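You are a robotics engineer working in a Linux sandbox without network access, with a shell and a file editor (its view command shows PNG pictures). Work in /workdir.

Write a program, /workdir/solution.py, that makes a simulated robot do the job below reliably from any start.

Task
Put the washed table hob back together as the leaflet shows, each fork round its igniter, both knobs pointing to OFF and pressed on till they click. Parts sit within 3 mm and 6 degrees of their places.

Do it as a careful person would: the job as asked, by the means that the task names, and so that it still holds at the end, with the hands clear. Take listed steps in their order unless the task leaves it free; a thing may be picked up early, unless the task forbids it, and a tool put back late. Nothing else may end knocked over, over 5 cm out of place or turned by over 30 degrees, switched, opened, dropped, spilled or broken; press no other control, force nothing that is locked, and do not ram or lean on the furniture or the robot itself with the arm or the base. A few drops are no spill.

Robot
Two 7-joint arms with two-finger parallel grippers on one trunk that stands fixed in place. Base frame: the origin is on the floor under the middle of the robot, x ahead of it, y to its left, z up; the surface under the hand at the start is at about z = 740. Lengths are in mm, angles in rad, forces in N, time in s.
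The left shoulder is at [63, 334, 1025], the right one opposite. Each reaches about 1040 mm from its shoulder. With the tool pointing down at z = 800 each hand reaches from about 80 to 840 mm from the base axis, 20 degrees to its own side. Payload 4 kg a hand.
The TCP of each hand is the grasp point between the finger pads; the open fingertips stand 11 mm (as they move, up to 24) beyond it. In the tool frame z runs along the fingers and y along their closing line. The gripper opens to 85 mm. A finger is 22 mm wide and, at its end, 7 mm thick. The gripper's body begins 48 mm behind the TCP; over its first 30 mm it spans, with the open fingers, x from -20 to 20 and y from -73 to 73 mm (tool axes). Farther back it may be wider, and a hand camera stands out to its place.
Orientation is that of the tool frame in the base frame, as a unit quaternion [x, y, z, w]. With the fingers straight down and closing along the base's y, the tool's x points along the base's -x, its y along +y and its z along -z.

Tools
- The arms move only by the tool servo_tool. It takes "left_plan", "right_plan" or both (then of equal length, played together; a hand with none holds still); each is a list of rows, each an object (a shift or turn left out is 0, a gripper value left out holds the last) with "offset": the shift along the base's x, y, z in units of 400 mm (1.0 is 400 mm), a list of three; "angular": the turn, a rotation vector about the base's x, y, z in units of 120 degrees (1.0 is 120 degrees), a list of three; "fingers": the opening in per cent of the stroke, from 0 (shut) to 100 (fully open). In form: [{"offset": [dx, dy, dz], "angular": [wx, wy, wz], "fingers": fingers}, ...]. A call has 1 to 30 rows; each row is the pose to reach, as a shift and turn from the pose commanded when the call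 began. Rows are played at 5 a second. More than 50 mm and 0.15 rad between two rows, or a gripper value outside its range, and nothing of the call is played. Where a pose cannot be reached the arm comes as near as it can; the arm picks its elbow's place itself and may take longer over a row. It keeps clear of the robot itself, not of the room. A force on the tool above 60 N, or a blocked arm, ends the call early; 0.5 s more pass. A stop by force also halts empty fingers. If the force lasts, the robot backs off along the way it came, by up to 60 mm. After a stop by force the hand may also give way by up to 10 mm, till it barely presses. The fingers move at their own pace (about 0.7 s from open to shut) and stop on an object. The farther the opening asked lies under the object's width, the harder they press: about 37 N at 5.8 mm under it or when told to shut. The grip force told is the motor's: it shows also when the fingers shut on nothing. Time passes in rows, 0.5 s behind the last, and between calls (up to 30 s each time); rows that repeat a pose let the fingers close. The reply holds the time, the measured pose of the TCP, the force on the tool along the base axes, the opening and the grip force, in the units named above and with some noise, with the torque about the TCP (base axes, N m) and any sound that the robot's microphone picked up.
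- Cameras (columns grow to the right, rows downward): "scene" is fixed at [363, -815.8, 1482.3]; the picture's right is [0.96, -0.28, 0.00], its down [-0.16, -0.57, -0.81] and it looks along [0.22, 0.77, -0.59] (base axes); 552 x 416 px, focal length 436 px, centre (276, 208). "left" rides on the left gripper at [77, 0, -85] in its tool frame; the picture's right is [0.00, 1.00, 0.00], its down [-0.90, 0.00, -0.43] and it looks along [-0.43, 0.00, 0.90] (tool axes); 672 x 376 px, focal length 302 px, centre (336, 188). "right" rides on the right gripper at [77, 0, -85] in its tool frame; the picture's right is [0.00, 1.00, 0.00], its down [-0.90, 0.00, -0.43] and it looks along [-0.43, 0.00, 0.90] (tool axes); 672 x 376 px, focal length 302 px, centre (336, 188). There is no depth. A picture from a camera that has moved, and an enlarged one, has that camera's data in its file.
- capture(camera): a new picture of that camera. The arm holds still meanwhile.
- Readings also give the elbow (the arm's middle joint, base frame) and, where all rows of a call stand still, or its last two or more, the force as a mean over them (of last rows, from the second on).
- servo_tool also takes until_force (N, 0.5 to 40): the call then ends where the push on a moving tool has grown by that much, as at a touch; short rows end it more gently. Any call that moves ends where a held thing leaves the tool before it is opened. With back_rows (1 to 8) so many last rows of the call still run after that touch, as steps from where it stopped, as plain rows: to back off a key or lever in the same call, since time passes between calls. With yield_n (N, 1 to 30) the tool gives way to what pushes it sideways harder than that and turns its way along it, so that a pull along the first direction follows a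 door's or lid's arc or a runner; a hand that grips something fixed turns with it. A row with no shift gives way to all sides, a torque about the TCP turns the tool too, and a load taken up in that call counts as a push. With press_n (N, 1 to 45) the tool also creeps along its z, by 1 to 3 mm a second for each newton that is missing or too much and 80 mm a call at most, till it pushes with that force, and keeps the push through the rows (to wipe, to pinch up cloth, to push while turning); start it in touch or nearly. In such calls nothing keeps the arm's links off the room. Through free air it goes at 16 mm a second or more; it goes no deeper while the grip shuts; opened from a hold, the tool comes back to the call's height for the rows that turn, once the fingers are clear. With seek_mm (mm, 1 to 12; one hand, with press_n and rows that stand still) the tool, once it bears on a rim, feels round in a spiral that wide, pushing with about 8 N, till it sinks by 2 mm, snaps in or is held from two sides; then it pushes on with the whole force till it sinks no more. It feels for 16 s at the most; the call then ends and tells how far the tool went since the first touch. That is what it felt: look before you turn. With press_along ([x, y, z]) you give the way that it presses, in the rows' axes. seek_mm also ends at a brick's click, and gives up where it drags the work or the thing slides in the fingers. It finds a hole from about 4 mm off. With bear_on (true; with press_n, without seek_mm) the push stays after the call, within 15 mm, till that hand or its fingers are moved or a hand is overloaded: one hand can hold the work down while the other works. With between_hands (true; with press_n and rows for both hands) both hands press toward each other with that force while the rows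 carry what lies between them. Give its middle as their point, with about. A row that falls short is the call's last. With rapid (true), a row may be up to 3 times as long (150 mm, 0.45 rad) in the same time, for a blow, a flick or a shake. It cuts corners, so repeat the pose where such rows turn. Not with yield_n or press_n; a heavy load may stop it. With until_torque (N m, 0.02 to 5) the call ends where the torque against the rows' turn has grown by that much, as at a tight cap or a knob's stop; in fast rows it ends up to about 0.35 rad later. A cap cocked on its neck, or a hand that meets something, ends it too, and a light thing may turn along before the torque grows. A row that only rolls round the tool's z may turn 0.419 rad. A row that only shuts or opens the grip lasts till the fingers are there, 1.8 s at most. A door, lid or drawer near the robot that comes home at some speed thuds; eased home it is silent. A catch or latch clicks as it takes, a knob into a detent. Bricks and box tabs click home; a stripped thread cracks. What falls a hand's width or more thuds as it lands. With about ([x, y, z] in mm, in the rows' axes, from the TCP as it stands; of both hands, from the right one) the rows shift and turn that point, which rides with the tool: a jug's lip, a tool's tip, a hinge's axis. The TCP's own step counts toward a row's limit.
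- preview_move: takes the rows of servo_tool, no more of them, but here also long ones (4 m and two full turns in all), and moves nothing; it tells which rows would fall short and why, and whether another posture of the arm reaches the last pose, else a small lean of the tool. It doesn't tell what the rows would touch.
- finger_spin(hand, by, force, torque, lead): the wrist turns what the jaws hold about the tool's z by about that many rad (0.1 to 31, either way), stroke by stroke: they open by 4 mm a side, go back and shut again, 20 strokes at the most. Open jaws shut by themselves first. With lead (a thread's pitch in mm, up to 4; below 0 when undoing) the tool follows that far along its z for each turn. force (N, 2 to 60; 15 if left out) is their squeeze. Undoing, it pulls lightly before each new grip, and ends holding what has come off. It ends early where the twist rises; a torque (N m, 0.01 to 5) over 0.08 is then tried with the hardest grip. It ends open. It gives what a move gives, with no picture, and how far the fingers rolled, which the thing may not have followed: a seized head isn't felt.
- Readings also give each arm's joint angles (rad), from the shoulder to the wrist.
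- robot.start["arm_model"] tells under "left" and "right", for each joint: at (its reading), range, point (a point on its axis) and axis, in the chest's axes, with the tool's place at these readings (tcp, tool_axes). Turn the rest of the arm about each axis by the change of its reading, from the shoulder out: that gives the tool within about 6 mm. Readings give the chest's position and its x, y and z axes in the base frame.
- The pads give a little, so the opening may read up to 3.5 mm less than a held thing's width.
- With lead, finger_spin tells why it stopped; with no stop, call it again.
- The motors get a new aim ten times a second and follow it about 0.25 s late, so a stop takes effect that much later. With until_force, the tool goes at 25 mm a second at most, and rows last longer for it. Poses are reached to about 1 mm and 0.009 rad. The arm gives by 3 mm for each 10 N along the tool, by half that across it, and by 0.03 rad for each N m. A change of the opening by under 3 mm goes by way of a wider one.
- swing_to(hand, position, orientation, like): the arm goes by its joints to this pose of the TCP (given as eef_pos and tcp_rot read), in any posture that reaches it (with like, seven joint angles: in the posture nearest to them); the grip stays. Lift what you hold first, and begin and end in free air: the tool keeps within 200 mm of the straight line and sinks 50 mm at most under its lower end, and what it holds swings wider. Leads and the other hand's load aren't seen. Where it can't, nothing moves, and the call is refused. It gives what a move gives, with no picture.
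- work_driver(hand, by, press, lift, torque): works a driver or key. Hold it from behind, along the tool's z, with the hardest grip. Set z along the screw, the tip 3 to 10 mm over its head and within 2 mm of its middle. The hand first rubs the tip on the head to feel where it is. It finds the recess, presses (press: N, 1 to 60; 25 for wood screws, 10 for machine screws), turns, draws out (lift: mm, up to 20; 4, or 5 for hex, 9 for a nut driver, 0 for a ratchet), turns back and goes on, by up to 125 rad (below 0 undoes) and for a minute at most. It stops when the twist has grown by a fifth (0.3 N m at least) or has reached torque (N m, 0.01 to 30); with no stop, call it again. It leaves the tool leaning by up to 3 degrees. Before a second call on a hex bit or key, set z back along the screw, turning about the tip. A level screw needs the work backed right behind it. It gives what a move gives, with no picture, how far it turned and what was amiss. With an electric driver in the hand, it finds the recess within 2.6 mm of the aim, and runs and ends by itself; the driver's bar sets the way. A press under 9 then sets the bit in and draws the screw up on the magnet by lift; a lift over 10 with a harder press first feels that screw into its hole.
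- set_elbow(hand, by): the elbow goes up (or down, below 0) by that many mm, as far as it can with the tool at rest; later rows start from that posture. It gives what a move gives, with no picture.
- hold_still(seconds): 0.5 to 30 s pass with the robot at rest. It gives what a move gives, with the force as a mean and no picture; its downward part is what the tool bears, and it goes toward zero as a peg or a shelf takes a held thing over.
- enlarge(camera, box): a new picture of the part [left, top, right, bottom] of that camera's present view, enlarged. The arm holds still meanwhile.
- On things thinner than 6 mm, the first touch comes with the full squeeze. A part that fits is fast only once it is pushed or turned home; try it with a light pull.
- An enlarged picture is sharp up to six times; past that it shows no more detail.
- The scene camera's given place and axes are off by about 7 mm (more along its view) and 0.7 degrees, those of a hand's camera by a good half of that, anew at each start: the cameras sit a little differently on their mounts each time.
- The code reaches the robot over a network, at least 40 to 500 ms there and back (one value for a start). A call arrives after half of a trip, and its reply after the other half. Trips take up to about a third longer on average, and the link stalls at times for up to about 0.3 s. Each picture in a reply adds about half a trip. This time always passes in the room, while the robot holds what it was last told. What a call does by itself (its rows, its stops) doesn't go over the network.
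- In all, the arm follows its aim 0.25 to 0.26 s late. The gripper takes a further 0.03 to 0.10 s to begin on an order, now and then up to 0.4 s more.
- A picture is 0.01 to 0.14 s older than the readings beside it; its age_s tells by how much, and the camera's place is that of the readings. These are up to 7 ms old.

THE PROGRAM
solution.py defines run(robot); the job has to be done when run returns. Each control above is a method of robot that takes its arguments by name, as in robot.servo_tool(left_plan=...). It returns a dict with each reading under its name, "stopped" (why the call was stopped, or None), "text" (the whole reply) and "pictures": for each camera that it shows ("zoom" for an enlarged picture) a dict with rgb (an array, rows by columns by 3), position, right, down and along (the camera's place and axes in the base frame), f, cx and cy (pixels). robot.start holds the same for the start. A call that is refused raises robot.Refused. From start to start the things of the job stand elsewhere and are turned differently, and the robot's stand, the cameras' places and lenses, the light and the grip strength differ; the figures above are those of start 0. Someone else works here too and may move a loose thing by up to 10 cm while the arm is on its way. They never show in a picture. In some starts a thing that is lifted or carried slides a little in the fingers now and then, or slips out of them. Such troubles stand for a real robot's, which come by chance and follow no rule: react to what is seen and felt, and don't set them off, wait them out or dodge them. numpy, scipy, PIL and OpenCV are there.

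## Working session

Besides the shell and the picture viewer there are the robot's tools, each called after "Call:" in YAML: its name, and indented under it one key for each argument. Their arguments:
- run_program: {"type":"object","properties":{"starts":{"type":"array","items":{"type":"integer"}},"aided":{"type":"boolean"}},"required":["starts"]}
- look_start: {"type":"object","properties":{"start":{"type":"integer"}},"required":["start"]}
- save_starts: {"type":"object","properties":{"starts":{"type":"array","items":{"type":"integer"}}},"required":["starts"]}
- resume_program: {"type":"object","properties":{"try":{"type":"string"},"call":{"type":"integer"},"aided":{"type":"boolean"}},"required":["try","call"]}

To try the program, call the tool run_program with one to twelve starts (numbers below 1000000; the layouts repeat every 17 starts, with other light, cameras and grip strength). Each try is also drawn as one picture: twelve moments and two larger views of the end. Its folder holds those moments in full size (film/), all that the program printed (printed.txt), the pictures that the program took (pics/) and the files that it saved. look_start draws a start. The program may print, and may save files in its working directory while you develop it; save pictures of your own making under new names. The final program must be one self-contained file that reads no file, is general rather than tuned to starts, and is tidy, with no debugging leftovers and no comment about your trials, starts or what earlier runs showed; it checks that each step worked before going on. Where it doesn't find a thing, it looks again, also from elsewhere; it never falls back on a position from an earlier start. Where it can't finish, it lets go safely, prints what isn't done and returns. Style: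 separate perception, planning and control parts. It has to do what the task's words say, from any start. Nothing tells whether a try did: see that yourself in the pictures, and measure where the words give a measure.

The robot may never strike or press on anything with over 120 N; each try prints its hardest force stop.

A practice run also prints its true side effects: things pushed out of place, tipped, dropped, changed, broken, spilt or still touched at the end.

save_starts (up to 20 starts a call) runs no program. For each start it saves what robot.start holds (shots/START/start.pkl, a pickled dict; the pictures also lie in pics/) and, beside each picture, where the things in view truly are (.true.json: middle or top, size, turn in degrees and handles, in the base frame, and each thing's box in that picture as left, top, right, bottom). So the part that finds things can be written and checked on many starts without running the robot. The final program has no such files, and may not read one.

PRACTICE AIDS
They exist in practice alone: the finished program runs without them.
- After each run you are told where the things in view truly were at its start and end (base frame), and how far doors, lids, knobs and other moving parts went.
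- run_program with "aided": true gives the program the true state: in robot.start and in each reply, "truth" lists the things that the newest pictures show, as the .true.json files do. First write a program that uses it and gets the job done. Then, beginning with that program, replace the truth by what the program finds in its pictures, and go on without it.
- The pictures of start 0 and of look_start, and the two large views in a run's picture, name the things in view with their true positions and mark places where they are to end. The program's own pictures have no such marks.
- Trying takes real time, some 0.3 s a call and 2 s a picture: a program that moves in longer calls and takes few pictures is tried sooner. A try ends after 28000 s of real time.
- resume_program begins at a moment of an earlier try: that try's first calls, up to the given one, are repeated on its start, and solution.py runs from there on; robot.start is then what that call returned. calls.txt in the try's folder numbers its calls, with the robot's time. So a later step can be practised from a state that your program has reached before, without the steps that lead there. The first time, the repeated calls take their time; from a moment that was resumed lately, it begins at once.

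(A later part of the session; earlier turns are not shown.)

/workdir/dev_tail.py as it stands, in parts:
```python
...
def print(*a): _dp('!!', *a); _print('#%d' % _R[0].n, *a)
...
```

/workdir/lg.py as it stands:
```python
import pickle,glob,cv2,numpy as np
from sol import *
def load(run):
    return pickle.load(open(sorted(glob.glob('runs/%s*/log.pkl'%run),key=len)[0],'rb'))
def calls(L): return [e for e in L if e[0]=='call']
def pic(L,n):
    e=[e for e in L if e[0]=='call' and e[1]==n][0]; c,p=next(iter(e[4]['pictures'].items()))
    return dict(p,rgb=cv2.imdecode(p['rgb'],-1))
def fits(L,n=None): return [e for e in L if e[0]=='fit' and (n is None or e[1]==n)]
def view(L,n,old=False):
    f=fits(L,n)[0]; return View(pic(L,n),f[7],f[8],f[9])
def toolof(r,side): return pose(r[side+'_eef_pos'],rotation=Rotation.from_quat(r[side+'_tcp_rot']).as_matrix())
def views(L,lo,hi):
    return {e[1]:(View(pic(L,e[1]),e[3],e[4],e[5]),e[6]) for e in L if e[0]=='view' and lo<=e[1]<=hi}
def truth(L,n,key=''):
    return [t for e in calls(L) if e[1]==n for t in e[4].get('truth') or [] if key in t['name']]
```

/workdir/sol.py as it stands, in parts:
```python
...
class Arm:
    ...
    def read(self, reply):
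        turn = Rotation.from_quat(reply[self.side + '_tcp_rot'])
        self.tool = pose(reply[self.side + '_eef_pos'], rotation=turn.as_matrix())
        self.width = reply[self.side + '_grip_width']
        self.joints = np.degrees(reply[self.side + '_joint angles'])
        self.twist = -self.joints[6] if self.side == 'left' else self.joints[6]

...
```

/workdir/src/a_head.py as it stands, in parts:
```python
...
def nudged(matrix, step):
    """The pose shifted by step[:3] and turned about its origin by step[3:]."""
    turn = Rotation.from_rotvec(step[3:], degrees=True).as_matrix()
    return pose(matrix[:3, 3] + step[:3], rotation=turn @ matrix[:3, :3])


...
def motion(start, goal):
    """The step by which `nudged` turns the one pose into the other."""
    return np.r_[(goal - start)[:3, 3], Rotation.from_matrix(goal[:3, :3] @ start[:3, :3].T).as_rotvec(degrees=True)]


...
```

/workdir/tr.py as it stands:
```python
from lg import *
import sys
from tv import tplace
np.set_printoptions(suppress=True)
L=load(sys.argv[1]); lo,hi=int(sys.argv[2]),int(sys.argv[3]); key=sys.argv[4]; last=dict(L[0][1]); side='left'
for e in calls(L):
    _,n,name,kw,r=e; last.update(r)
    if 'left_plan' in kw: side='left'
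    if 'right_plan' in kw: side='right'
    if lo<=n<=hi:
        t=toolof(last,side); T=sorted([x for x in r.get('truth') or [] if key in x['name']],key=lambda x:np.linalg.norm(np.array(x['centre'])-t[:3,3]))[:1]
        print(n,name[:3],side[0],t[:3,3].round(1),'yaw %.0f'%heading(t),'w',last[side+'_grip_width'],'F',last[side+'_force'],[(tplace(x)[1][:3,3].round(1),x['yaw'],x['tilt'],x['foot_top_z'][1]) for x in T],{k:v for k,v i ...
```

View /workdir/v/a.png

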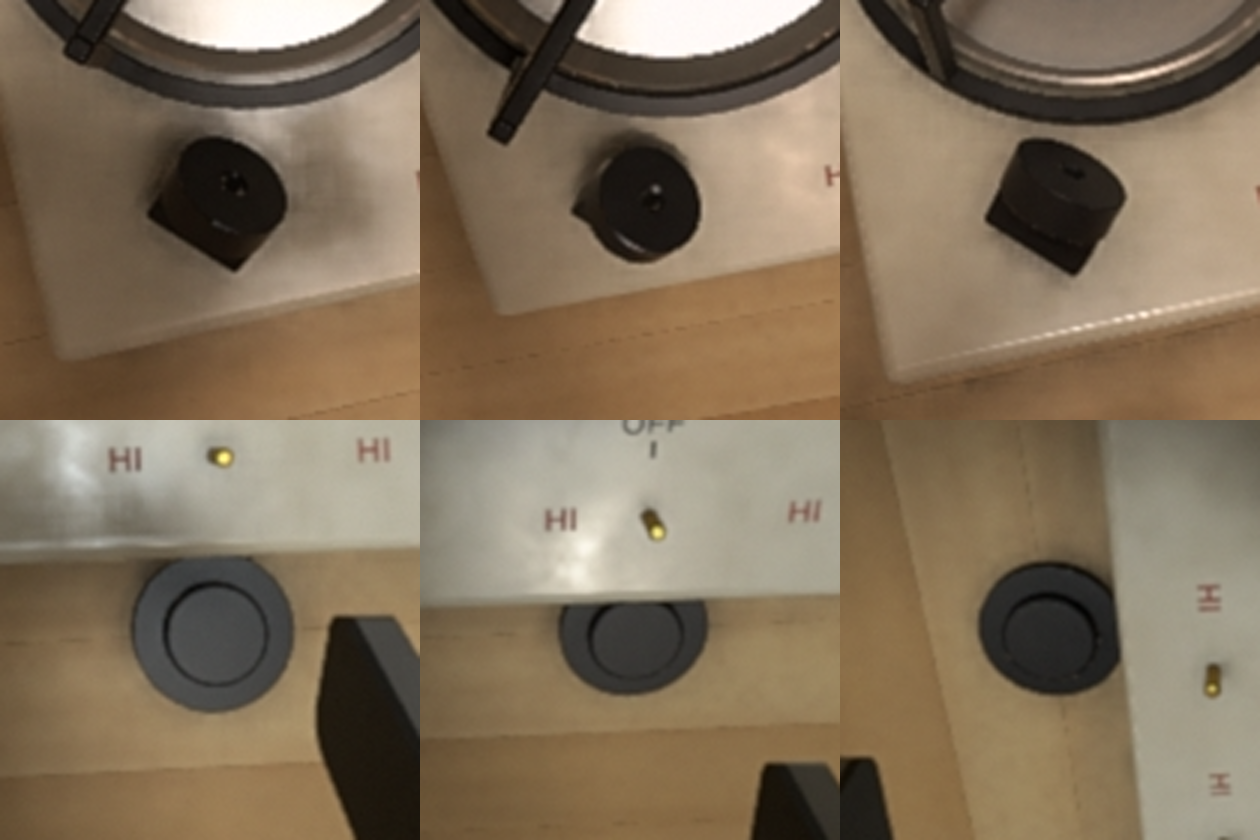

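```bash
cd /workdir && grep -H -i -E "apart instead|left the|leaves|slipped|slid|made out" runs/0[12]*/printed.txt | grep -v 026_ | cut -c1-230; ls runs | tr '\n' ' '
```

```text
runs/010_start6/printed.txt:up 845.1 0.1 23.3 [525.0, 512.0, 745.0] 0 [740.0, 751.0] stopped in row 3 (left hand): the held thing left the tool; the commanded pose is now the measured one
runs/010_start6/printed.txt:up 846.0 0.0 23.4 [528.0, 514.0, 745.0] 0 [740.0, 751.0] stopped in row 3 (left hand): the held thing left the tool; the commanded pose is now the measured one
runs/018_start0/printed.txt:drip pan: the fingers are 5.9 mm apart instead of 36.5; looking again
runs/018_start12/printed.txt:drip pan: stopped in row 19 (left hand): the held thing left the tool; the commanded pose is now the measured one; looking again
runs/018_start3/printed.txt:drip pan: the fingers are 32.3 mm apart instead of 35.9; looking again
runs/019_start12/printed.txt:roll 15 trouble stopped in row 4 (left hand): the held thing left the tool; the commanded pose is now the measured one
runs/020_start1/printed.txt:#42 drip pan: it cannot be made out in the fingers
runs/020_start1/printed.txt:#86 drip pan: it cannot be made out in the fingers
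runs/020_start1/printed.txt:#88 drip pan: stopped in row 5 (left hand): the held thing left the tool; the commanded pose is now the measured one
runs/020_start1/printed.txt:#211 pan support: stopped in row 13 (right hand): the held thing left the tool; the commanded pose is now the measured one
runs/020_start1/printed.txt:#244 pan support: it cannot be made out in the fingers
runs/020_start12/printed.txt:#65 drip pan: it cannot be made out in the fingers
runs/020_start12/printed.txt:#90 drip pan: it cannot be made out in the fingers
runs/020_start12/printed.txt:#109 drip pan: it cannot be made out in the fingers
runs/020_start12/printed.txt:#144 drip pan: it cannot be made out in the fingers
runs/020_start12/printed.txt:#168 drip pan: it cannot be made out in the fingers
runs/020_start12/printed.txt:#305 pan support: it has slid too far in the fingers
runs/020_start12/printed.txt:#322 pan support: it has slid too far in the fingers
runs/020_start12/printed.txt:#340 pan support: stopped in row 21 (left hand): the held thing left the tool; the commanded pose is now the measured one
runs/020_start12/printed.txt:#359 pan support: it has slid too far in the fingers
runs/020_start12/printed.txt:#397 pan support: the fingers are 12.0 mm apart instead of 6.6
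runs/020_start12/printed.txt:#439 pan support: the fingers are 0.2 mm apart instead of 6.6
runs/020_start6/printed.txt:#179 small flame ring: the fingers are 0.0 mm apart instead of 46.0
runs/022_start1/printed.txt:72 26 trouble stopped in row 8 (left hand): the held thing left the tool; the commanded pose is now the measured one
runs/023_start12/printed.txt:#123 small flame ring: stopped in row 9 (right hand): the held thing left the tool; the commanded pose is now the measured one
runs/023_start12/printed.txt:#178 small flame cover: stopped in row 8 (right hand): the held thing left the tool; the commanded pose is now the measured one
runs/023_start12/printed.txt:#225 small flame cover: stopped in row 9 (right hand): the held thing left the tool; the commanded pose is now the measured one
runs/023_start12/printed.txt:#308 hob knob: the fingers are 0.0 mm apart instead of 11.9
runs/023_start14/printed.txt:#160 pan support: the fingers are 0.0 mm apart instead of 6.6
runs/023_start9/printed.txt:#59 drip pan: the fingers are 0.0 mm apart instead of 4.2
runs/023_start9/printed.txt:#211 pan support: the fingers are 0.0 mm apart instead of 6.6
runs/024_start18/printed.txt:#103 small burner head: it has slid too far in the fingers
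runs/024_start18/printed.txt:#150 small flame ring: the fingers are 0.0 mm apart instead of 46.0
runs/024_start19/printed.txt:#228 small flame cover: the fingers are 0.0 mm apart instead of 48.0
runs/024_start28/printed.txt:#101 small burner head: the fingers are 0.1 mm apart instead of 46.0
runs/024_start30/printed.txt:#42 drip pan: the fingers are 0.0 mm apart instead of 4.2
002_start1 003_start0 004_start0 005_start0 006_start0 007_start6 008_start6 009_start1 010_start3 010_start6 011_start6 012_start6 013_start1 014_start1 015_start6 016_start1 016_start10 016_start16 016_start2 016_start5 016_start8 017_start6 018_start0 018_start1 018_start12 018_start3 019_start1 019_start12 020_start1 020_start12 020_start3 020_start6 021_start1 021_start12 022_start1 022_start12 023_start12 023_start14 023_start16 023_start9 024_start17 024_start18 024_start19 024_start21 024_start24 024_start28 024_start30 024_start32 025_start17 026_start11 026_start17 026_start4 026_start7 
```

```bash
cd /workdir && cat > t23.py <<'E'
from lg import *
import sys,re,os
for d in sorted(glob.glob('runs/*')):
    if not re.match(sys.argv[1],d[5:]) or not os.path.exists(d+'/log.pkl'): continue
    ev=[(int(m.group(1)),m.group(2),m.group(3)) for m in re.finditer(r'#(\d+) ([a-z ]+): (stopped in row \d+ .{12,13}: the held|the fingers are 0\.)',open(d+'/printed.txt').read())]
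    if not ev: continue
    L=load(d[5:]); C={e[1]:e for e in calls(L)}
    for n,name,why in ev:
        print(d[5:],name,why[:18])
        k=n
        while 'servo' not in C[k][2] or not any(abs(r.get('fingers',1))<1e-6 for p in ('left_plan','right_plan') for r in C[k][3].get(p,[])): k-=1
        for j in range(k,k+3):
            e=C[j]; side='left' if 'left_plan' in e[3] else 'right'
            if side+'_plan' in e[3]: print('   ',j,'rows',len(e[3][side+'_plan']),e[4]['clock'],e[4][side+'_eef_pos'],e[4][side+'_grip_width'],(e[4]['stopped'] or '')[:18],e[4].get('heard') or '')
        for j in range(n,n+12):
            T=[t for t in (C[j][4].get('truth') or []) if t['name']==name] if j in C else []
            if T and 'capture' in C[j][2]: print('      ->',[(t['centre'],t['tilt']) for t in T]); break
E
python3 t23.py '02[34]'
```

```text
023_start12 small flame ring stopped in row 9 (
    118 rows 2 223.8 [329.4, -64.1, 766.5] 45.2  
    119 rows 4 225.2 [329.2, -64.6, 791.4] 45.2  
    120 rows 15 227.6 [513.3, -26.9, 851.3] 0.0 stopped in row 9 ( 
      -> [([375.0, -46.0, 745.0], 0)]
023_start12 small flame cover stopped in row 8 (
    173 rows 2 309.3 [478.1, 226.1, 768.7] 47.8  
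    174 rows 4 310.7 [477.5, 225.3, 793.7] 47.8  
    175 rows 15 312.9 [596.4, 125.0, 856.1] 0.0 stopped in row 8 ( 
      -> [([587.0, 144.0, 797.0], 0)]
023_start12 small flame cover stopped in row 9 (
    220 rows 2 411.5 [498.3, 96.3, 768.2] 47.7  
    221 rows 4 412.9 [498.2, 96.0, 793.5] 47.7  
    222 rows 13 415.2 [627.8, 22.4, 857.3] 0.0 stopped in row 9 ( 
      -> [([552.0, 48.0, 747.0], 0)]
023_start12 hob knob the fingers are 0.
    306 rows 2 543.9 [405.7, -150.9, 778.9] 0.0  
    307 rows 2 544.8 [405.8, -150.9, 779.8] 22.7  
    308 rows 5 546.4 [406.6, -150.6, 834.7] 22.7  
      -> [([607.0, 93.0, 806.0], 0), ([423.0, -197.0, 754.0], 0)]
023_start14 pan support the fingers are 0.
    158 rows 2 283.7 [671.4, -279.5, 806.1] 0.0  
    159 rows 2 284.7 [671.5, -279.5, 807.1] 20.1  
    160 rows 5 286.3 [671.2, -279.3, 866.4] 20.1  
      -> [([742.0, 406.0, 770.0], 0), ([777.0, -256.0, 770.0], 0)]
023_start9 drip pan the fingers are 0.
    56 rows 2 117.4 [539.6, -326.0, 767.0] 5.6  
    57 rows 4 118.8 [539.0, -331.4, 789.3] 0.0  
    58 rows 2 119.8 [538.6, -331.1, 790.7] 7.8  
      -> [([729.0, 236.0, 795.0], 0), ([561.0, -246.0, 745.0], 0)]
023_start9 pan support the fingers are 0.
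    208 rows 2 368.9 [787.7, -229.1, 807.4] 6.5  
    209 rows 4 370.2 [787.3, -230.3, 833.0] 0.0  
    210 rows 2 371.2 [787.6, -230.7, 833.5] 19.8  
      -> [([728.0, 235.0, 820.0], 0), ([818.0, -196.0, 770.0], 0)]
024_start18 small flame ring the fingers are 0.
    148 rows 2 323.0 [369.9, -5.1, 764.8] 0.0  
    149 rows 2 324.4 [369.7, -5.2, 765.8] 57.8  
    150 rows 4 326.1 [370.0, -5.5, 813.7] 57.8  
      -> [([360.0, 63.0, 745.0], 0)]
024_start19 small flame cover the fingers are 0.
    226 rows 2 481.8 [602.1, -163.7, 765.8] 0.0  
    227 rows 2 483.1 [601.9, -164.2, 767.1] 59.5  
    228 rows 4 484.9 [600.8, -163.1, 814.9] 59.5  
      -> [([565.0, -218.0, 747.0], 0)]
024_start28 small burner head the fingers are 0.
    99 rows 2 201.9 [431.7, 28.8, 768.7] 0.1  
    100 rows 2 203.1 [431.5, 28.8, 770.5] 57.0  
    101 rows 5 204.8 [431.9, 27.3, 825.9] 57.0  
      -> [([421.0, -57.0, 751.0], 0)]
024_start30 drip pan the fingers are 0.
    40 rows 2 102.3 [523.4, 477.8, 766.7] 0.0  
    41 rows 2 103.5 [523.4, 477.8, 767.7] 7.9  
    42 rows 4 104.9 [525.8, 472.2, 814.4] 7.9  
      -> [([467.0, 639.0, 745.0], 0), ([457.0, -404.0, 745.0], 0)]
```

```bash
cd /workdir && awk '/#31[0-9] /{f=1} /#37[2-9] /{f=0} f' runs/026_start4/dev.txt | grep -v -E "inspect" | cut -c1-200; python3 tr.py 026_start4 352 368 'small flame' | cut -c1-260
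```

```text
698s review done
   #319 confirm    locate   small flame cover q0.99 c1.00 d[-0.6 -0.2 0.0] r[0.0 0.0 0.0] (501.2 99.6 740.0 h-29.9 t0.0)
707s small flame cover right last=True cost 1.6 lean 10 from az44 d613 tw1 to az24 d726 tw6
!! small flame cover: the fingers met something on the way down
!!    search small flame cover (501.2 99.4 740.0 h0.0 t0.0)
      misfit  [100.25   0.   -33.75  23.14]
732s review done
   #337 confirm    locate   small flame cover q0.93 c1.00 d[0.5 0.2 0.0] r[0.0 0.0 -0.0] (501.6 99.6 740.0 h-0.0 t0.0)
741s small flame cover right last=True cost 1.6 lean 10 from az44 d614 tw-29 to az24 d726 tw-9
   #341 took w47.3 F[-0.3, 0.0, -1.8]
   #343 watch      fit_held small flame cover q1.07 c0.82 d[-1.1 0.0 3.8] r[-0.6 -1.2 4.0] (698.4 -41.1 847.3 h11.1 t1.2)
   #343 sight_base locate   small flame ring  q1.10 c0.80 d[0.0 0.2 0.0] r[0.0 0.0 0.6] (725.5 -32.8 816.0 h40.8 t0.0)
   #346 lower short -0.0 off [ 0.8 -2. ] F[-0.1, 0.7, -1.1]
   #347 watch      fit_held small flame cover q1.07 c0.82 d[-0.1 -0.0 0.1] r[-0.1 -0.1 -0.0] (726.3 -34.8 823.5 h11.1 t0.3)
      misfit  [ 0.81  0.    1.21 -0.82]
   #351 lower short 2.3 off [-1.  -1.7] F[0.3, 0.2, -1.4]
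   #352 watch      fit_held small flame cover q1.10 c0.82 d[0.0 0.0 0.0] r[-0.0 0.0 -0.0] (725.0 -34.5 828.8 h11.1 t0.3)
      misfit  [ 0.76  0.    3.18 -2.16]
   #356 lower short 0.6 off [-0.4 -1. ] F[0.1, -1.1, -1.9]
   #357 watch      fit_held small flame cover q1.06 c0.82 d[-0.1 0.0 0.0] r[-0.0 -0.1 -0.0] (725.5 -33.8 824.5 h11.1 t0.4)
      misfit  [ 0.43  0.    1.54 -1.03]
   #361 lower short 1.1 off [-0.4 -1. ] F[-0.3, 0.1, -1.2]
   #362 watch      fit_held small flame cover q1.06 c0.82 d[-0.0 0.0 0.0] r[-0.0 -0.0 -0.0] (725.6 -34.0 826.1 h11.1 t0.4)
      misfit  [ 0.41  0.    2.18 -1.45]
   #366 lower short -0.8 off [ 0.7 -0.6] F[0.0, -0.6, 0.3]
!! small flame cover: it does not go into its place
!!    search small flame cover (500.6 -100.3 740.0 h-0.0 t0.0)
      misfit  [ 90.39   0.   -33.75  23.14]
352 cap r [721.7 -35.2 859.4] yaw 15 w 47.3 F [0.3, 0.2, -1.4] [(array([725., -34., 829.]), -81.0, 1, 844.0)] {}  
353 ser r [722.1 -34.6 873. ] yaw 15 w 47.3 F [0.6, 0.5, -0.9] [(array([726., -34., 842.]), -81.0, 1, 858.0)] {}  
354 ser r [722.2 -34.7 873. ] yaw 15 w 47.3 F [0.7, 0.2, -0.4] [(array([726., -34., 842.]), -81.0, 1, 858.0)] {}  
355 ser r [722.4 -34.4 852.4] yaw 15 w 47.3 F [0.1, 0.4, -1.5] [(array([726., -34., 822.]), -81.0, 1, 837.0)] {'until_force': 4}  
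356 ser r [722.2 -34.5 855.5] yaw 15 w 47.3 F [0.1, -1.1, -1.9] [(array([726., -34., 825.]), -81.0, 1, 840.0)] {}  
357 cap r [722.2 -34.5 855.5] yaw 15 w 47.3 F [0.1, -1.1, -1.9] [(array([726., -34., 825.]), -81.0, 1, 840.0)] {}  
358 ser r [720.5 -34.2 870.7] yaw 15 w 47.3 F [0.5, -1.3, -0.7] [(array([724., -33., 840.]), -81.0, 1, 855.0)] {}  
359 ser r [721.9 -34.5 872. ] yaw 15 w 47.3 F [0.0, 1.0, -1.0] [(array([725., -34., 841.]), -81.0, 1, 857.0)] {}  
360 ser r [722.5 -34.5 853. ] yaw 15 w 47.3 F [0.3, 0.2, -0.7] [(array([726., -34., 822.]), -81.0, 1, 837.0)] {'until_force': 4}  
361 ser r [722.4 -34.5 857. ] yaw 15 w 47.3 F [-0.3, 0.1, -1.2] [(array([726., -34., 826.]), -81.0, 1, 842.0)] {}  
362 cap r [722.4 -34.5 857. ] yaw 15 w 47.3 F [-0.3, 0.1, -1.2] [(array([726., -34., 826.]), -81.0, 1, 841.0)] {}  
363 ser r [721.9 -34.9 880.5] yaw 15 w 47.3 F [0.2, -0.4, -1.3] [(array([725., -34., 850.]), -81.0, 1, 865.0)] {}  
364 ser r [ 473.9 -118.9  802.7] yaw 34 w 47.3 F [-0.4, -0.6, -1.3] [(array([ 477., -117.,  772.]), -62.0, 1, 787.0)] {}  
365 ser r [ 498.5 -102.4  790.7] yaw 34 w 47.3 F [0.0, 0.0, -1.7] [(array([ 502., -100.,  760.]), -62.0, 1, 775.0)] {}  
366 ser r [ 498.1 -102.3  770.1] yaw 34 w 47.3 F [0.0, -0.6, 0.3] [(array([ 501., -100.,  740.]), -62.0, 1, 755.0)] {'until_force': 4} R 13 (right hand): the force on the tool changed by as mu 
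367 ser r [ 497.3 -102.   770.2] yaw 34 w 60.1 F [-0.3, -0.4, 0.4] [(array([ 501., -100.,  740.]), -63.0, 0, 754.0)] {}  
368 ser r [ 497.2 -103.3  820.2] yaw 34 w 60.1 F [-0.5, -1.0, -0.5] [(array([ 501., -100.,  740.]), -63.0, 0, 754.0)] {}  
```

```bash
cd /workdir && cat > t24.py <<'E'
from lg import *
import sys
np.set_printoptions(suppress=True,precision=1)
def trace(run):
    L=load(run); aim={s:toolof(L[0][1],s) for s in ('left','right')}; out=[]
    for _,n,name,kw,r in calls(L):
        for s in aim:
            if name=='swing_to' and kw['hand']==s: aim[s]=toolof(r,s); out.append((n,s,np.zeros(6),'swing',0,toolof(r,s),r[s+'_force']))
            if s+'_plan' in kw:
                row=kw[s+'_plan'][-1]; want=nudged(aim[s],np.r_[np.array(row['offset'])*400,np.array(row['angular'])*120]); t=toolof(r,s)
                st=r['stopped'] or ('press' if 'press_n' in kw else '')
                out.append((n,s,motion(want,t),st,len(kw[s+'_plan']),t,r[s+'_force'])); aim[s]=t if st else want
    return out
if __name__=='__main__':
    for n,s,m,st,k,t,F in trace(sys.argv[1]):
        if int(sys.argv[2])<=n<=int(sys.argv[3]) and s[0] in sys.argv[4]: print(n,s[0],k,t[:3,3],m,F,st[:90])
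E
python3 t24.py 026_start4 255 385 r
```

```text
318 r 18 [500.9  96.4 821.5] [ 1.2 -1.3  2.6 -0.1  0.3  0.2] [-0.3, -0.4, 0.0] 
320 r 4 [499.3  96.9 785.1] [ 0.2 -0.6  2.2 -0.   0.2  0.1] [0.2, 1.4, 0.0] 
321 r 7 [498.7  95.5 770.5] [-0.4 -2.   3.6 -0.   0.2  0.1] [-0.6, -0.1, 0.5] 
322 r 2 [498.8  95.6 770.7] [-0.3 -1.9  3.8 -0.   0.2  0.1] [0.7, -0.1, -0.2] 
323 r 4 [498.4  95.9 819.8] [-0.7 -1.6  4.9 -0.   0.2  0.1] [0.4, -0.3, -0.1] 
324 r 18 [ 348.7 -480.6  995.6] [-1.3 -0.6  5.6  0.1  0.1  0.2] [-0.5, 0.6, 0.9] 
336 r 18 [501.8  98.2 823.2] [ 3.5 -0.4  4.3  0.1  0.1  0.1] [0.2, -0.6, -0.2] 
338 r 4 [500.4  97.5 784.8] [ 1.7 -1.3  1.9  0.1  0.1  0.1] [0.1, -0.5, 0.6] 
339 r 7 [498.8  97.3 769.6] [ 0.1 -1.5  2.7  0.1  0.1  0.1] [1.3, 0.2, 0.1] 
340 r 2 [498.9  97.5 770. ] [ 0.2 -1.3  3.1  0.2  0.1  0.1] [0.0, -0.3, 0.1] 
341 r 4 [498.9  98.2 795.2] [ 0.2 -0.6  3.3  0.2  0.1  0.1] [-0.3, 0.0, -1.8] 
342 r 12 [696.  -41.7 877.9] [ 0.3 -0.8  4.   0.2  0.1  0.1] [0.1, -0.8, 0.0] 
344 r 3 [723.7 -34.3 872.2] [ 1.1 -0.8  4.5 -0.1 -0.1  0.1] [-0.3, -0.1, -1.8] 
345 r 11 [722.7 -34.5 851.7] [ 0.1 -1.   2.7 -0.  -0.1  0.2] [0.4, -0.7, -1.5] 
346 r 1 [723.4 -35.5 854.7] [ 0.8 -2.   3.  -0.  -0.1  0.2] [-0.1, 0.7, -1.1] 
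348 r 2 [723.  -35.6 870.5] [ 0.4 -2.1  2.7 -0.   0.1  0.2] [0.0, -0.6, -1.3] 
349 r 3 [723.1 -35.7 870.8] [ 0.5 -2.1  3.  -0.1  0.1  0.2] [-0.4, 0.3, -1.5] 
350 r 11 [722.  -34.8 854.1] [-0.6 -1.2  5.  -0.1  0.1  0.2] [-0.8, 0.4, -1.2] 
351 r 1 [721.7 -35.2 859.4] [-0.9 -1.6  5.3 -0.1  0.2  0.2] [0.3, 0.2, -1.4] 
353 r 2 [722.1 -34.6 873. ] [-0.5 -1.   5.2 -0.1  0.2  0.2] [0.6, 0.5, -0.9] 
354 r 3 [722.2 -34.7 873. ] [-0.4 -1.1  5.2 -0.2  0.   0.2] [0.7, 0.2, -0.4] 
355 r 11 [722.4 -34.4 852.4] [-0.2 -0.8  3.3 -0.2  0.   0.2] [0.1, 0.4, -1.5] 
356 r 1 [722.2 -34.5 855.5] [-0.4 -0.9  3.1 -0.2  0.   0.2] [0.1, -1.1, -1.9] 
358 r 2 [720.5 -34.2 870.7] [-2.1 -0.6  2.8 -0.2  0.1  0.2] [0.5, -1.3, -0.7] 
359 r 3 [721.9 -34.5 872. ] [-0.7 -0.9  4.1 -0.2  0.2  0.2] [0.0, 1.0, -1.0] 
360 r 11 [722.5 -34.5 853. ] [-0.1 -0.9  3.8 -0.2  0.1  0.2] [0.3, 0.2, -0.7] 
361 r 1 [722.4 -34.5 857. ] [-0.2 -0.9  4.  -0.2  0.2  0.2] [-0.3, 0.1, -1.2] 
363 r 3 [721.9 -34.9 880.5] [-0.7 -1.3  2.5 -0.2  0.1  0.2] [0.2, -0.4, -1.3] 
364 r 12 [ 473.9 -118.9  802.7] [-0.3 -1.5  5.8  0.   0.2 -0. ] [-0.4, -0.6, -1.3] 
365 r 3 [ 498.5 -102.4  790.7] [ 1.1 -0.7  3.8  0.  -0.1  0.1] [0.0, 0.0, -1.7] 
366 r 14 [ 498.1 -102.3  770.1] [ 0.7 -0.6  8.4 -0.  -0.   0.1] [0.0, -0.6, 0.3] stopped in row 13 (right hand): the force on the tool changed by as much as was asked; the
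367 r 2 [ 497.3 -102.   770.2] [-0.8  0.3  0.1  0.   0.   0. ] [-0.3, -0.4, 0.4] 
368 r 4 [ 497.2 -103.3  820.2] [-0.6 -0.8  2.1  0.  -0.1 -0. ] [-0.5, -1.0, -0.5] 
369 r 14 [ 348.4 -480.8  990.7] [-1.6 -0.8  0.7  0.   0.   0.2] [0.4, -0.5, 0.5] 
382 r 14 [ 498.6 -103.4  818. ] [ 0.6 -1.6 -0.9 -0.1  0.4  0.1] [0.4, -0.2, -0.2] 
384 r 4 [ 498.2 -103.6  781.5] [ 0.3 -1.8 -1.4 -0.1  0.4  0.1] [-0.2, -0.3, -1.8] 
385 r 7 [ 497.  -100.9  765.6] [-0.9  0.9 -1.3 -0.1  0.4  0.1] [0.9, 0.3, -0.4] 
```

```bash
cd /workdir && python3 t24.py 026_start4 0 318 r | cut -c1-150; cat > t25.py <<'E'
from t24 import *
import re,os
for d in sorted(glob.glob('runs/*')):
    if not re.match(sys.argv[1],d[5:]) or not os.path.exists(d+'/log.pkl'): continue
    T=trace(d[5:])
    for s in ('left','right'):
        seg=[]; out=[]
        for n,side,m,st,k,t,F in T+[(0,s,0,'end',0,0,0)]:
            if side!=s: continue
            if st:
                if len(seg)>4: out.append(np.mean(seg,0)[:3])
                seg=[]
            else: seg.append(m)
        out=np.array(out); print(d[5:],s,len(out),'mean',out.mean(0),'sd',out.std(0),'max',np.abs(out).max(0))
E
python3 t25.py 026
```

```text
1 r 22 [ 389.  -428.5 1002.7] [-1.  -0.1 -2.4  0.2  0.  -0.2] [-0.2, 0.3, 0.2] 
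2 r 7 [ 348.4 -480.6  987.9] [-1.6 -0.6 -2.1  0.1 -0.1  0. ] [-0.7, 0.0, 0.3] 
10 r 10 [ 481.9 -180.2 1070.6] [-1.2 -0.2 -4.4  0.1 -0.1  0.1] [-0.5, -0.4, 0.2] 
12 r 6 [ 591.1 -179.1 1049.5] [-1.   0.9  0.6  0.1  0.2 -0.1] [0.3, 1.3, -0.4] 
14 r 8 [596.5 -42.  926. ] [-0.9  1.  -0.3 -0.1  0.2 -0.2] [-0.3, -0.6, 0.6] 
16 r 16 [567.3 -16.6 925.6] [-0.   0.1  0.6 -0.1 -0.1 -0.1] [-0.4, 0.7, 0.2] 
18 r 21 [510.5 -37.5 924.9] [-0.4 -0.2 -0.1  0.1 -0.   0.1] [0.2, 0.1, 0.5] 
19 r 7 [495.9 -42.8 925.9] [-0.1  0.4  0.9  0.1 -0.3  0.2] [0.3, -0.4, 0.5] 
21 r 15 [476.  -65.1 863.8] [-0.2 -0.1  0.9  0.1 -0.1  0.1] [0.2, -0.3, -0.5] 
23 r 13 [ 350.  -480.2  988. ] [ 0.  -0.2 -2.   0.3 -0.2 -0.1] [-0.5, -0.7, -1.1] 
75 r 9 [ 444.4 -380.9  809.8] [ 2.1  0.1 -3.5  0.3  0.2  0.2] [-0.6, 0.1, -0.2] 
77 r 4 [ 441.7 -385.1  776.4] [-0.5  1.5 -3.9  0.3  0.2  0.2] [0.5, -0.2, 0.2] 
78 r 7 [ 442.6 -382.1  766.8] [ 0.4 -1.5  1.5  0.1  0.2  0.2] [-0.1, -0.3, 0.1] stopped in row 6 (right hand): the force on the tool changed by as muc
79 r 2 [ 442.5 -382.   767.1] [-0.1  0.1  0.3  0.2  0.  -0. ] [-0.4, 0.7, 1.4] 
80 r 4 [ 443.1 -385.5  791. ] [ 0.9 -0.1  1.1 -0.  -0.2 -0.1] [-0.2, 0.9, -0.1] 
81 r 8 [ 610.3 -281.6  847.6] [ 2.3 -2.5 -0.9  0.2  0.2  0.1] [0.2, 1.1, -0.9] 
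82 r 2 [ 610.  -281.4  848.4] [ 2.  -2.3 -0.1  0.3  0.1  0. ] [-0.1, 0.2, 0.1] 
83 r 2 [ 610.  -281.4  848.4] [ 2.  -2.3 -0.1  0.3  0.1  0. ] [0.1, 0.0, -0.4] 
84 r 4 [ 607.9 -288.9  893.7] [-0.1 -0.5  0.7  0.2  0.  -0.1] [-0.3, 0.7, 0.8] 
85 r 10 [ 348.  -478.4  987.9] [-2.   1.6 -2.1 -0.2 -0.2 -0.1] [-0.3, -0.3, 0.5] 
91 r 13 [ 538.5 -158.3  833.8] [ 0.   1.3 -0.6 -0.  -0.   0.1] [0.2, -0.1, 0.1] 
93 r 4 [ 534.7 -156.3  801.6] [ 0.4 -0.3 -0.4 -0.  -0.   0. ] [-1.3, -0.1, 0.3] 
94 r 7 [ 538.2 -160.2  786.4] [-0.1 -0.5 -0.4 -0.  -0.   0. ] [-0.3, 0.9, 0.4] 
95 r 2 [ 538.5 -160.4  787.2] [ 0.2 -0.7  0.4 -0.5 -0.1  0.2] [1.0, -0.7, 2.1] 
96 r 4 [ 537.4 -154.5  812. ] [ 0.4  0.5  0.2  0.5  0.  -0.2] [0.2, -0.5, -1.4] 
97 r 8 [ 502.9 -176.   791.1] [ 0.7  1.1  0.2  0.1 -0.1  0.1] [0.9, -0.7, -0.3] 
99 r 3 [ 502.3 -179.4  779.2] [-0.2  0.1  0.2  0.1 -0.2 -0.1] [-0.2, 0.5, -0.8] 
100 r 12 [ 502.9 -179.4  763.5] [ 0.4  0.1  5.7  0.1 -0.2 -0.1] [0.6, -0.9, 0.2] stopped in row 11 (right hand): the force on the tool changed by as m
101 r 2 [ 503.  -179.5  764.3] [ 0.1 -0.1  0.8 -0.1  0.   0. ] [0.0, 0.3, 1.0] 
102 r 4 [ 503.9 -169.1  807.7] [-0.9  1.6 -0.5 -0.   0.   0. ] [0.3, 0.5, -0.7] 
103 r 13 [698.6 151.5 969.5] [-0.4  1.1 -1.  -0.2 -0.   0.1] [-0.3, 0.0, 1.0] 
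105 r 4 [639.1 107.7 957.7] [-0.3  2.   2.  -0.1 -0.1 -0.1] [-0.6, 1.1, 0.4] 
107 r 15 [ 482.3 -341.2  812.5] [ 2.2 -0.4 -0.8  0.  -0.3  0.3] [0.5, -0.2, -0.4] 
109 r 4 [ 481.  -348.1  781. ] [ 1.  -0.6  0.7  0.  -0.3  0.3] [-0.6, -0.6, -0.6] 
110 r 7 [ 479.9 -342.5  766.6] [-0.1 -1.   1.3  0.  -0.3  0.3] [0.6, 0.3, 1.7] 
111 r 2 [ 479.8 -342.5  766.7] [-0.2 -1.   1.4  0.3 -0.3  0. ] [0.4, 0.0, 0.3] 
112 r 4 [ 479.2 -347.4  790.6] [-0.8 -1.1  0.7 -0.1 -0.4  0.2] [-0.3, 0.3, -0.9] 
113 r 14 [ 724.5 -119.8  857.6] [-1.7 -0.2  0.7 -0.  -0.   0.1] [-0.6, 0.9, -0.6] 
115 r 3 [ 722.9 -117.8  830.8] [-2.8  0.2  0.1  0.  -0.   0. ] [0.4, -0.2, -1.2] 
116 r 11 [ 725.1 -118.6  814.4] [-0.6 -0.6  2.4  0.3 -0.1  0. ] [1.0, 0.7, 3.2] 
117 r 1 [ 725.1 -118.6  814.5] [-0.6 -0.6  0.1  0.1 -0.   0. ] [-0.7, 0.2, 2.0] 
119 r 2 [ 725.1 -118.9  814.1] [-0.6 -0.9 -0.3  0.1  0.1  0.1] [-0.5, -1.2, 2.5] 
120 r 4 [ 724.4 -127.9  858.5] [-1.2 -0.9 -0.5  0.1  0.1  0.1] [0.2, -0.3, 0.2] 
122 r 15 [ 345.6 -478.3  992.5] [-4.4  1.7  2.5  0.   0.   0.2] [0.3, -0.1, -0.2] 
123 r 0 [ 350.1 -480.1  990. ] [0. 0. 0. 0. 0. 0.] [0.5, -1.1, 0.2] swing
144 r 22 [ 430.1 -165.2  840.8] [ 0.9  1.1  0.1 -0.4 -0.1  0. ] [0.7, -0.1, 0.0] 
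145 r 3 [ 424.2 -139.9  830.1] [ 1.2  1.2 -0.1 -0.2  0.  -0.2] [-0.2, -0.7, 0.1] 
147 r 4 [ 424.3 -141.   791.9] [ 1.  -0.7 -0.4 -0.2  0.  -0. ] [0.4, 0.1, 0.3] 
148 r 9 [ 423.6 -140.5  769.7] [ 0.3 -0.2  0.5 -0.2  0.  -0. ] [0.5, -0.1, 0.3] 
149 r 2 [ 423.7 -140.5  769.9] [ 0.4 -0.2  0.7 -0.1 -0.  -0. ] [-0.6, 0.3, -0.5] 
150 r 4 [ 423.2 -140.7  794.2] [-0.1 -0.4 -0.  -0.1 -0.  -0. ] [0.7, -0.1, -0.4] 
151 r 16 [606.5 -58.9 851.3] [-0.3  1.4 -1.6  0.1  0.2 -0.4] [0.2, -0.8, 0.6] 
152 r 2 [606.4 -59.2 851.9] [-0.4  1.1 -1.   0.   0.1 -0.3] [0.5, -0.9, 0.0] 
153 r 2 [606.4 -59.2 851.9] [-0.4  1.1 -1.   0.   0.1 -0.3] [0.0, -0.2, -0.2] 
154 r 5 [607.1 -60.8 907.4] [ 0.3 -0.5 -0.5  0.   0.1 -0.3] [-0.1, -0.8, -0.4] 
155 r 14 [ 352.  -483.   991.4] [ 2.  -3.   1.4 -0.   0.  -0.1] [0.0, -0.4, 0.3] 
161 r 15 [584.5 -60.6 878.2] [-2.4  0.2 -0.1  0.   0.   0. ] [-0.2, -0.5, 0.4] 
163 r 4 [587.7 -60.4 841.9] [-0.4  1.5 -0.7 -0.3 -0.  -0.1] [0.7, -0.9, -0.4] 
164 r 10 [586.  -61.4 818. ] [-0.9 -0.5  0.3 -0.3 -0.  -0.1] [0.9, 0.3, -0.1] 
165 r 2 [586.1 -61.3 818.5] [-0.8 -0.4  0.8 -0.3 -0.  -0.1] [-0.1, -0.6, -0.2] 
166 r 4 [586.5 -60.9 842.9] [-0.4  0.   0.2 -0.3 -0.  -0.1] [0.5, -0.1, -0.3] 
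167 r 8 [460.6 -80.1 793.1] [ 0.4 -0.3 -0.5 -0.   0.1 -0.1] [-0.5, -0.3, -0.8] 
169 r 3 [480.1 -61.4 783.7] [ 0.5 -0.3 -0.5 -0.2  0.2  0.2] [0.2, -0.3, -0.3] 
170 r 12 [479.2 -60.5 768.9] [-0.4  0.6  5.9 -0.2  0.2  0.2] [-0.2, 0.1, -0.1] stopped in row 11 (right hand): the force on the tool changed by as muc
171 r 2 [479.3 -60.5 768.9] [0.1 0.  0.  0.  0.  0. ] [-0.3, -1.1, 0.0] 
172 r 5 [481.2 -60.8 826.3] [ 1.7 -0.4  0.4  0.   0.   0. ] [-0.3, -0.5, -0.3] 
173 r 11 [698.7 151.2 967.6] [-0.5  0.5 -2.9  0.1  0.1  0. ] [0.4, -1.3, -0.1] 
175 r 4 [639.4 104.2 955.7] [-0.2 -1.7 -0.   0.2 -0.2 -0. ] [0.0, -0.1, -0.8] 
177 r 6 [692.8 -48.1 969.9] [-2.2 -1.4 -0.6  0.4 -0.2  0. ] [0.2, 0.0, 0.0] 
179 r 4 [625.8 -78.8 956.2] [-1.1 -1.7  0.5  0.3 -0.1 -0. ] [0.0, 0.5, -0.2] 
181 r 8 [479.  -61.4 833.8] [ 1.7  0.3  3.6 -0.1  0.1 -0.4] [0.6, 0.1, 0.5] 
183 r 4 [477.2 -63.7 794.2] [-0.2 -1.4  1.9  0.1  0.1 -0.4] [0.0, -0.4, 0.1] 
184 r 9 [478.4 -63.3 768. ] [ 1.  -1.  -1.2  0.1  0.1 -0.4] [1.1, -0.2, -0.2] 
185 r 2 [478.8 -62.8 768.3] [ 1.4 -0.5 -0.9  0.1  0.1 -0.4] [-0.3, -0.8, 0.4] 
186 r 4 [477.7 -62.8 793.9] [ 0.3 -0.5 -0.3  0.1  0.1 -0.4] [-0.3, -0.6, 0.0] 
187 r 11 [696.3 -31.9 859.8] [ 1.6  1.1 -1.4  0.5 -0.2  0. ] [0.0, 0.3, -0.4] 
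189 r 3 [724.5 -33.2 841.8] [ 1.2 -0.3  0.4 -0.1 -0.2 -0.2] [0.1, -0.5, -0.6] 
190 r 11 [723.7 -33.3 825.1] [ 0.4 -0.4  2.4 -0.1 -0.3 -0.2] [-0.4, 0.4, 0.6] stopped in row 11 (right hand): the force on the tool changed by as much
192 r 1 [722.5 -33.3 825.1] [-0.1 -0.6 -0.3  0.1  0.   0.1] [1.0, -0.5, 0.0] 
193 r 2 [722.5 -33.3 825.1] [-0.1 -0.6 -0.3  0.   0.   0. ] [-0.5, 0.7, 0.7] 
194 r 5 [723.7 -32.9 879.8] [ 1.1 -0.3 -0.6  0.   0.1 -0. ] [1.3, 0.2, 0.7] 
196 r 17 [ 349.9 -479.2  989.5] [-0.1  0.8 -0.5  0.1 -0.1  0.3] [-0.4, -0.2, 1.1] 
217 r 15 [374.8  -6.7 814.2] [ 0.6  0.9 -0.   0.2  0.1 -0.1] [0.2, -0.6, -0.7] 
219 r 5 [375.2  -7.8 780.2] [ 0.5 -0.2 -0.1  0.2  0.1 -0.3] [0.1, 0.5, -0.3] 
220 r 7 [375.5  -7.3 765. ] [ 0.8  0.3 -0.2  0.2  0.1 -0.3] [-1.1, -1.0, 0.1] 
221 r 2 [375.6  -7.1 765.3] [ 0.9  0.5  0.1  0.2  0.  -0.3] [0.0, -1.0, -0.1] 
222 r 4 [374.1  -7.1 789.2] [-0.6  0.5 -1.   0.2  0.  -0.3] [0.0, 0.8, -1.1] 
223 r 14 [702.2 -54.2 866.4] [ 0.6 -1.  -0.8  0.2  0.2 -0.1] [0.0, -0.7, -1.1] 
225 r 3 [721.9 -35.7 853.8] [-1.5 -0.7 -2.8  0.2  0.2 -0.2] [0.1, 0.3, -1.4] 
226 r 11 [723.1 -34.2 841. ] [-0.3  0.8  3.1  0.2  0.2 -0.2] [-0.3, -0.6, 0.7] stopped in row 11 (right hand): the force on the tool changed by as muc
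228 r 1 [723.8 -34.4 841.2] [ 0.2  0.7 -0.1  0.   0.   0. ] [-0.4, 0.7, 0.5] 
229 r 2 [723.8 -34.4 841.2] [ 0.2  0.7 -0.1  0.   0.   0. ] [-0.1, 0.7, -0.5] 
230 r 4 [724.3 -33.2 888.7] [ 0.8  2.1  0.4 -0.   0.1  0. ] [0.6, -0.1, -0.8] 
232 r 16 [ 350.  -480.9  993.8] [ 0.  -0.9  3.8  0.1 -0.   0.2] [-1.2, 0.3, -0.9] 
318 r 18 [500.9  96.4 821.5] [ 1.2 -1.3  2.6 -0.1  0.3  0.2] [-0.3, -0.4, 0.0] 
026_start11 left 13 mean [-0.2  0.1  0. ] sd [0.4 0.5 0.3] max [1.  1.  0.5]
026_start11 right 2 mean [ 0.7 -0.3 -0.1] sd [0.3 0.3 0.2] max [1.  0.7 0.3]
026_start17 left 12 mean [-0.1  0.   0. ] sd [0.3 0.2 0.2] max [0.7 0.3 0.3]
026_start17 right 3 mean [-0.3 -0.1 -0.3] sd [0.6 0.2 0.6] max [1.2 0.3 1.2]
026_start4 left 9 mean [ 0.1 -0.3  0.1] sd [1.  1.1 0.9] max [2.5 2.7 1.7]
026_start4 right 10 mean [-0.2 -0.3  0.2] sd [0.4 0.4 1.2] max [0.9 1.  3.4]
026_start7 left 9 mean [-0.1 -0.4  0. ] sd [0.4 1.3 0.2] max [0.9 3.9 0.4]
026_start7 right 4 mean [-0.2  0.2  0.4] sd [0.6 0.6 0.4] max [0.9 0.8 0.9]
```

```bash
cd /workdir && cat > t26.py <<'E'
from lg import *
import sys,re,os
np.set_printoptions(suppress=True,precision=2)
def trace(L,mode):
    aim={s:toolof(L[0][1],s) for s in ('left','right')}; out=[]; last=dict(L[0][1]); first={}
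    for _,n,name,kw,r in calls(L):
        last.update(r)
        for s in aim:
            o='left' if s=='right' else 'right'
            if name=='swing_to' and kw['hand']==s:
                aim[s]=toolof(r,s); out.append((s,None,'swing'))
                if 'w' in mode: aim[o]=toolof(last,o)
            if s+'_plan' in kw:
                row=kw[s+'_plan'][-1]; want=nudged(aim[s],np.r_[np.array(row['offset'])*400,np.array(row['angular'])*120]); t=toolof(r,s)
                st=r['stopped'] or ('press' if 'press_n' in kw else '')
                out.append((s,motion(want,t),st)); aim[s]=t if st else want
                if r['stopped'] and 's' in mode: aim[o]=toolof(last,o)
    return out
Ls=[load(d[5:]) for d in sorted(glob.glob('runs/*')) if re.match(sys.argv[1],d[5:]) and os.path.exists(d+'/log.pkl')]
for mode in ('','s','sw'):
    M=[]
    for L in Ls:
        T=trace(L,mode)
        for s in ('left','right'):
            seg=[]
            for side,m,st in T+[(s,0,'end')]:
                if side!=s: continue
                if st:
                    if len(seg)>6: M.append(np.mean(seg,0)[:3])
                    seg=[]
                else: seg.append(m)
    M=np.array(M); print(mode,len(M),'sd',M.std(0),'max',np.abs(M).max(0),np.sort(np.linalg.norm(M,axis=1))[-8:])
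E
python3 t26.py 026
```

```text
 61 sd [0.57 0.76 0.66] max [2.46 3.9  3.41] [1.65 1.68 1.76 2.39 2.64 2.85 3.54 3.94]
s 61 sd [0.37 0.36 0.32] max [1.51 0.98 0.92] [0.95 1.   1.   1.05 1.07 1.1  1.11 1.58]
sw 61 sd [0.4  0.34 0.32] max [1.51 0.98 0.92] [1.   1.   1.05 1.07 1.1  1.11 1.12 1.58]
```

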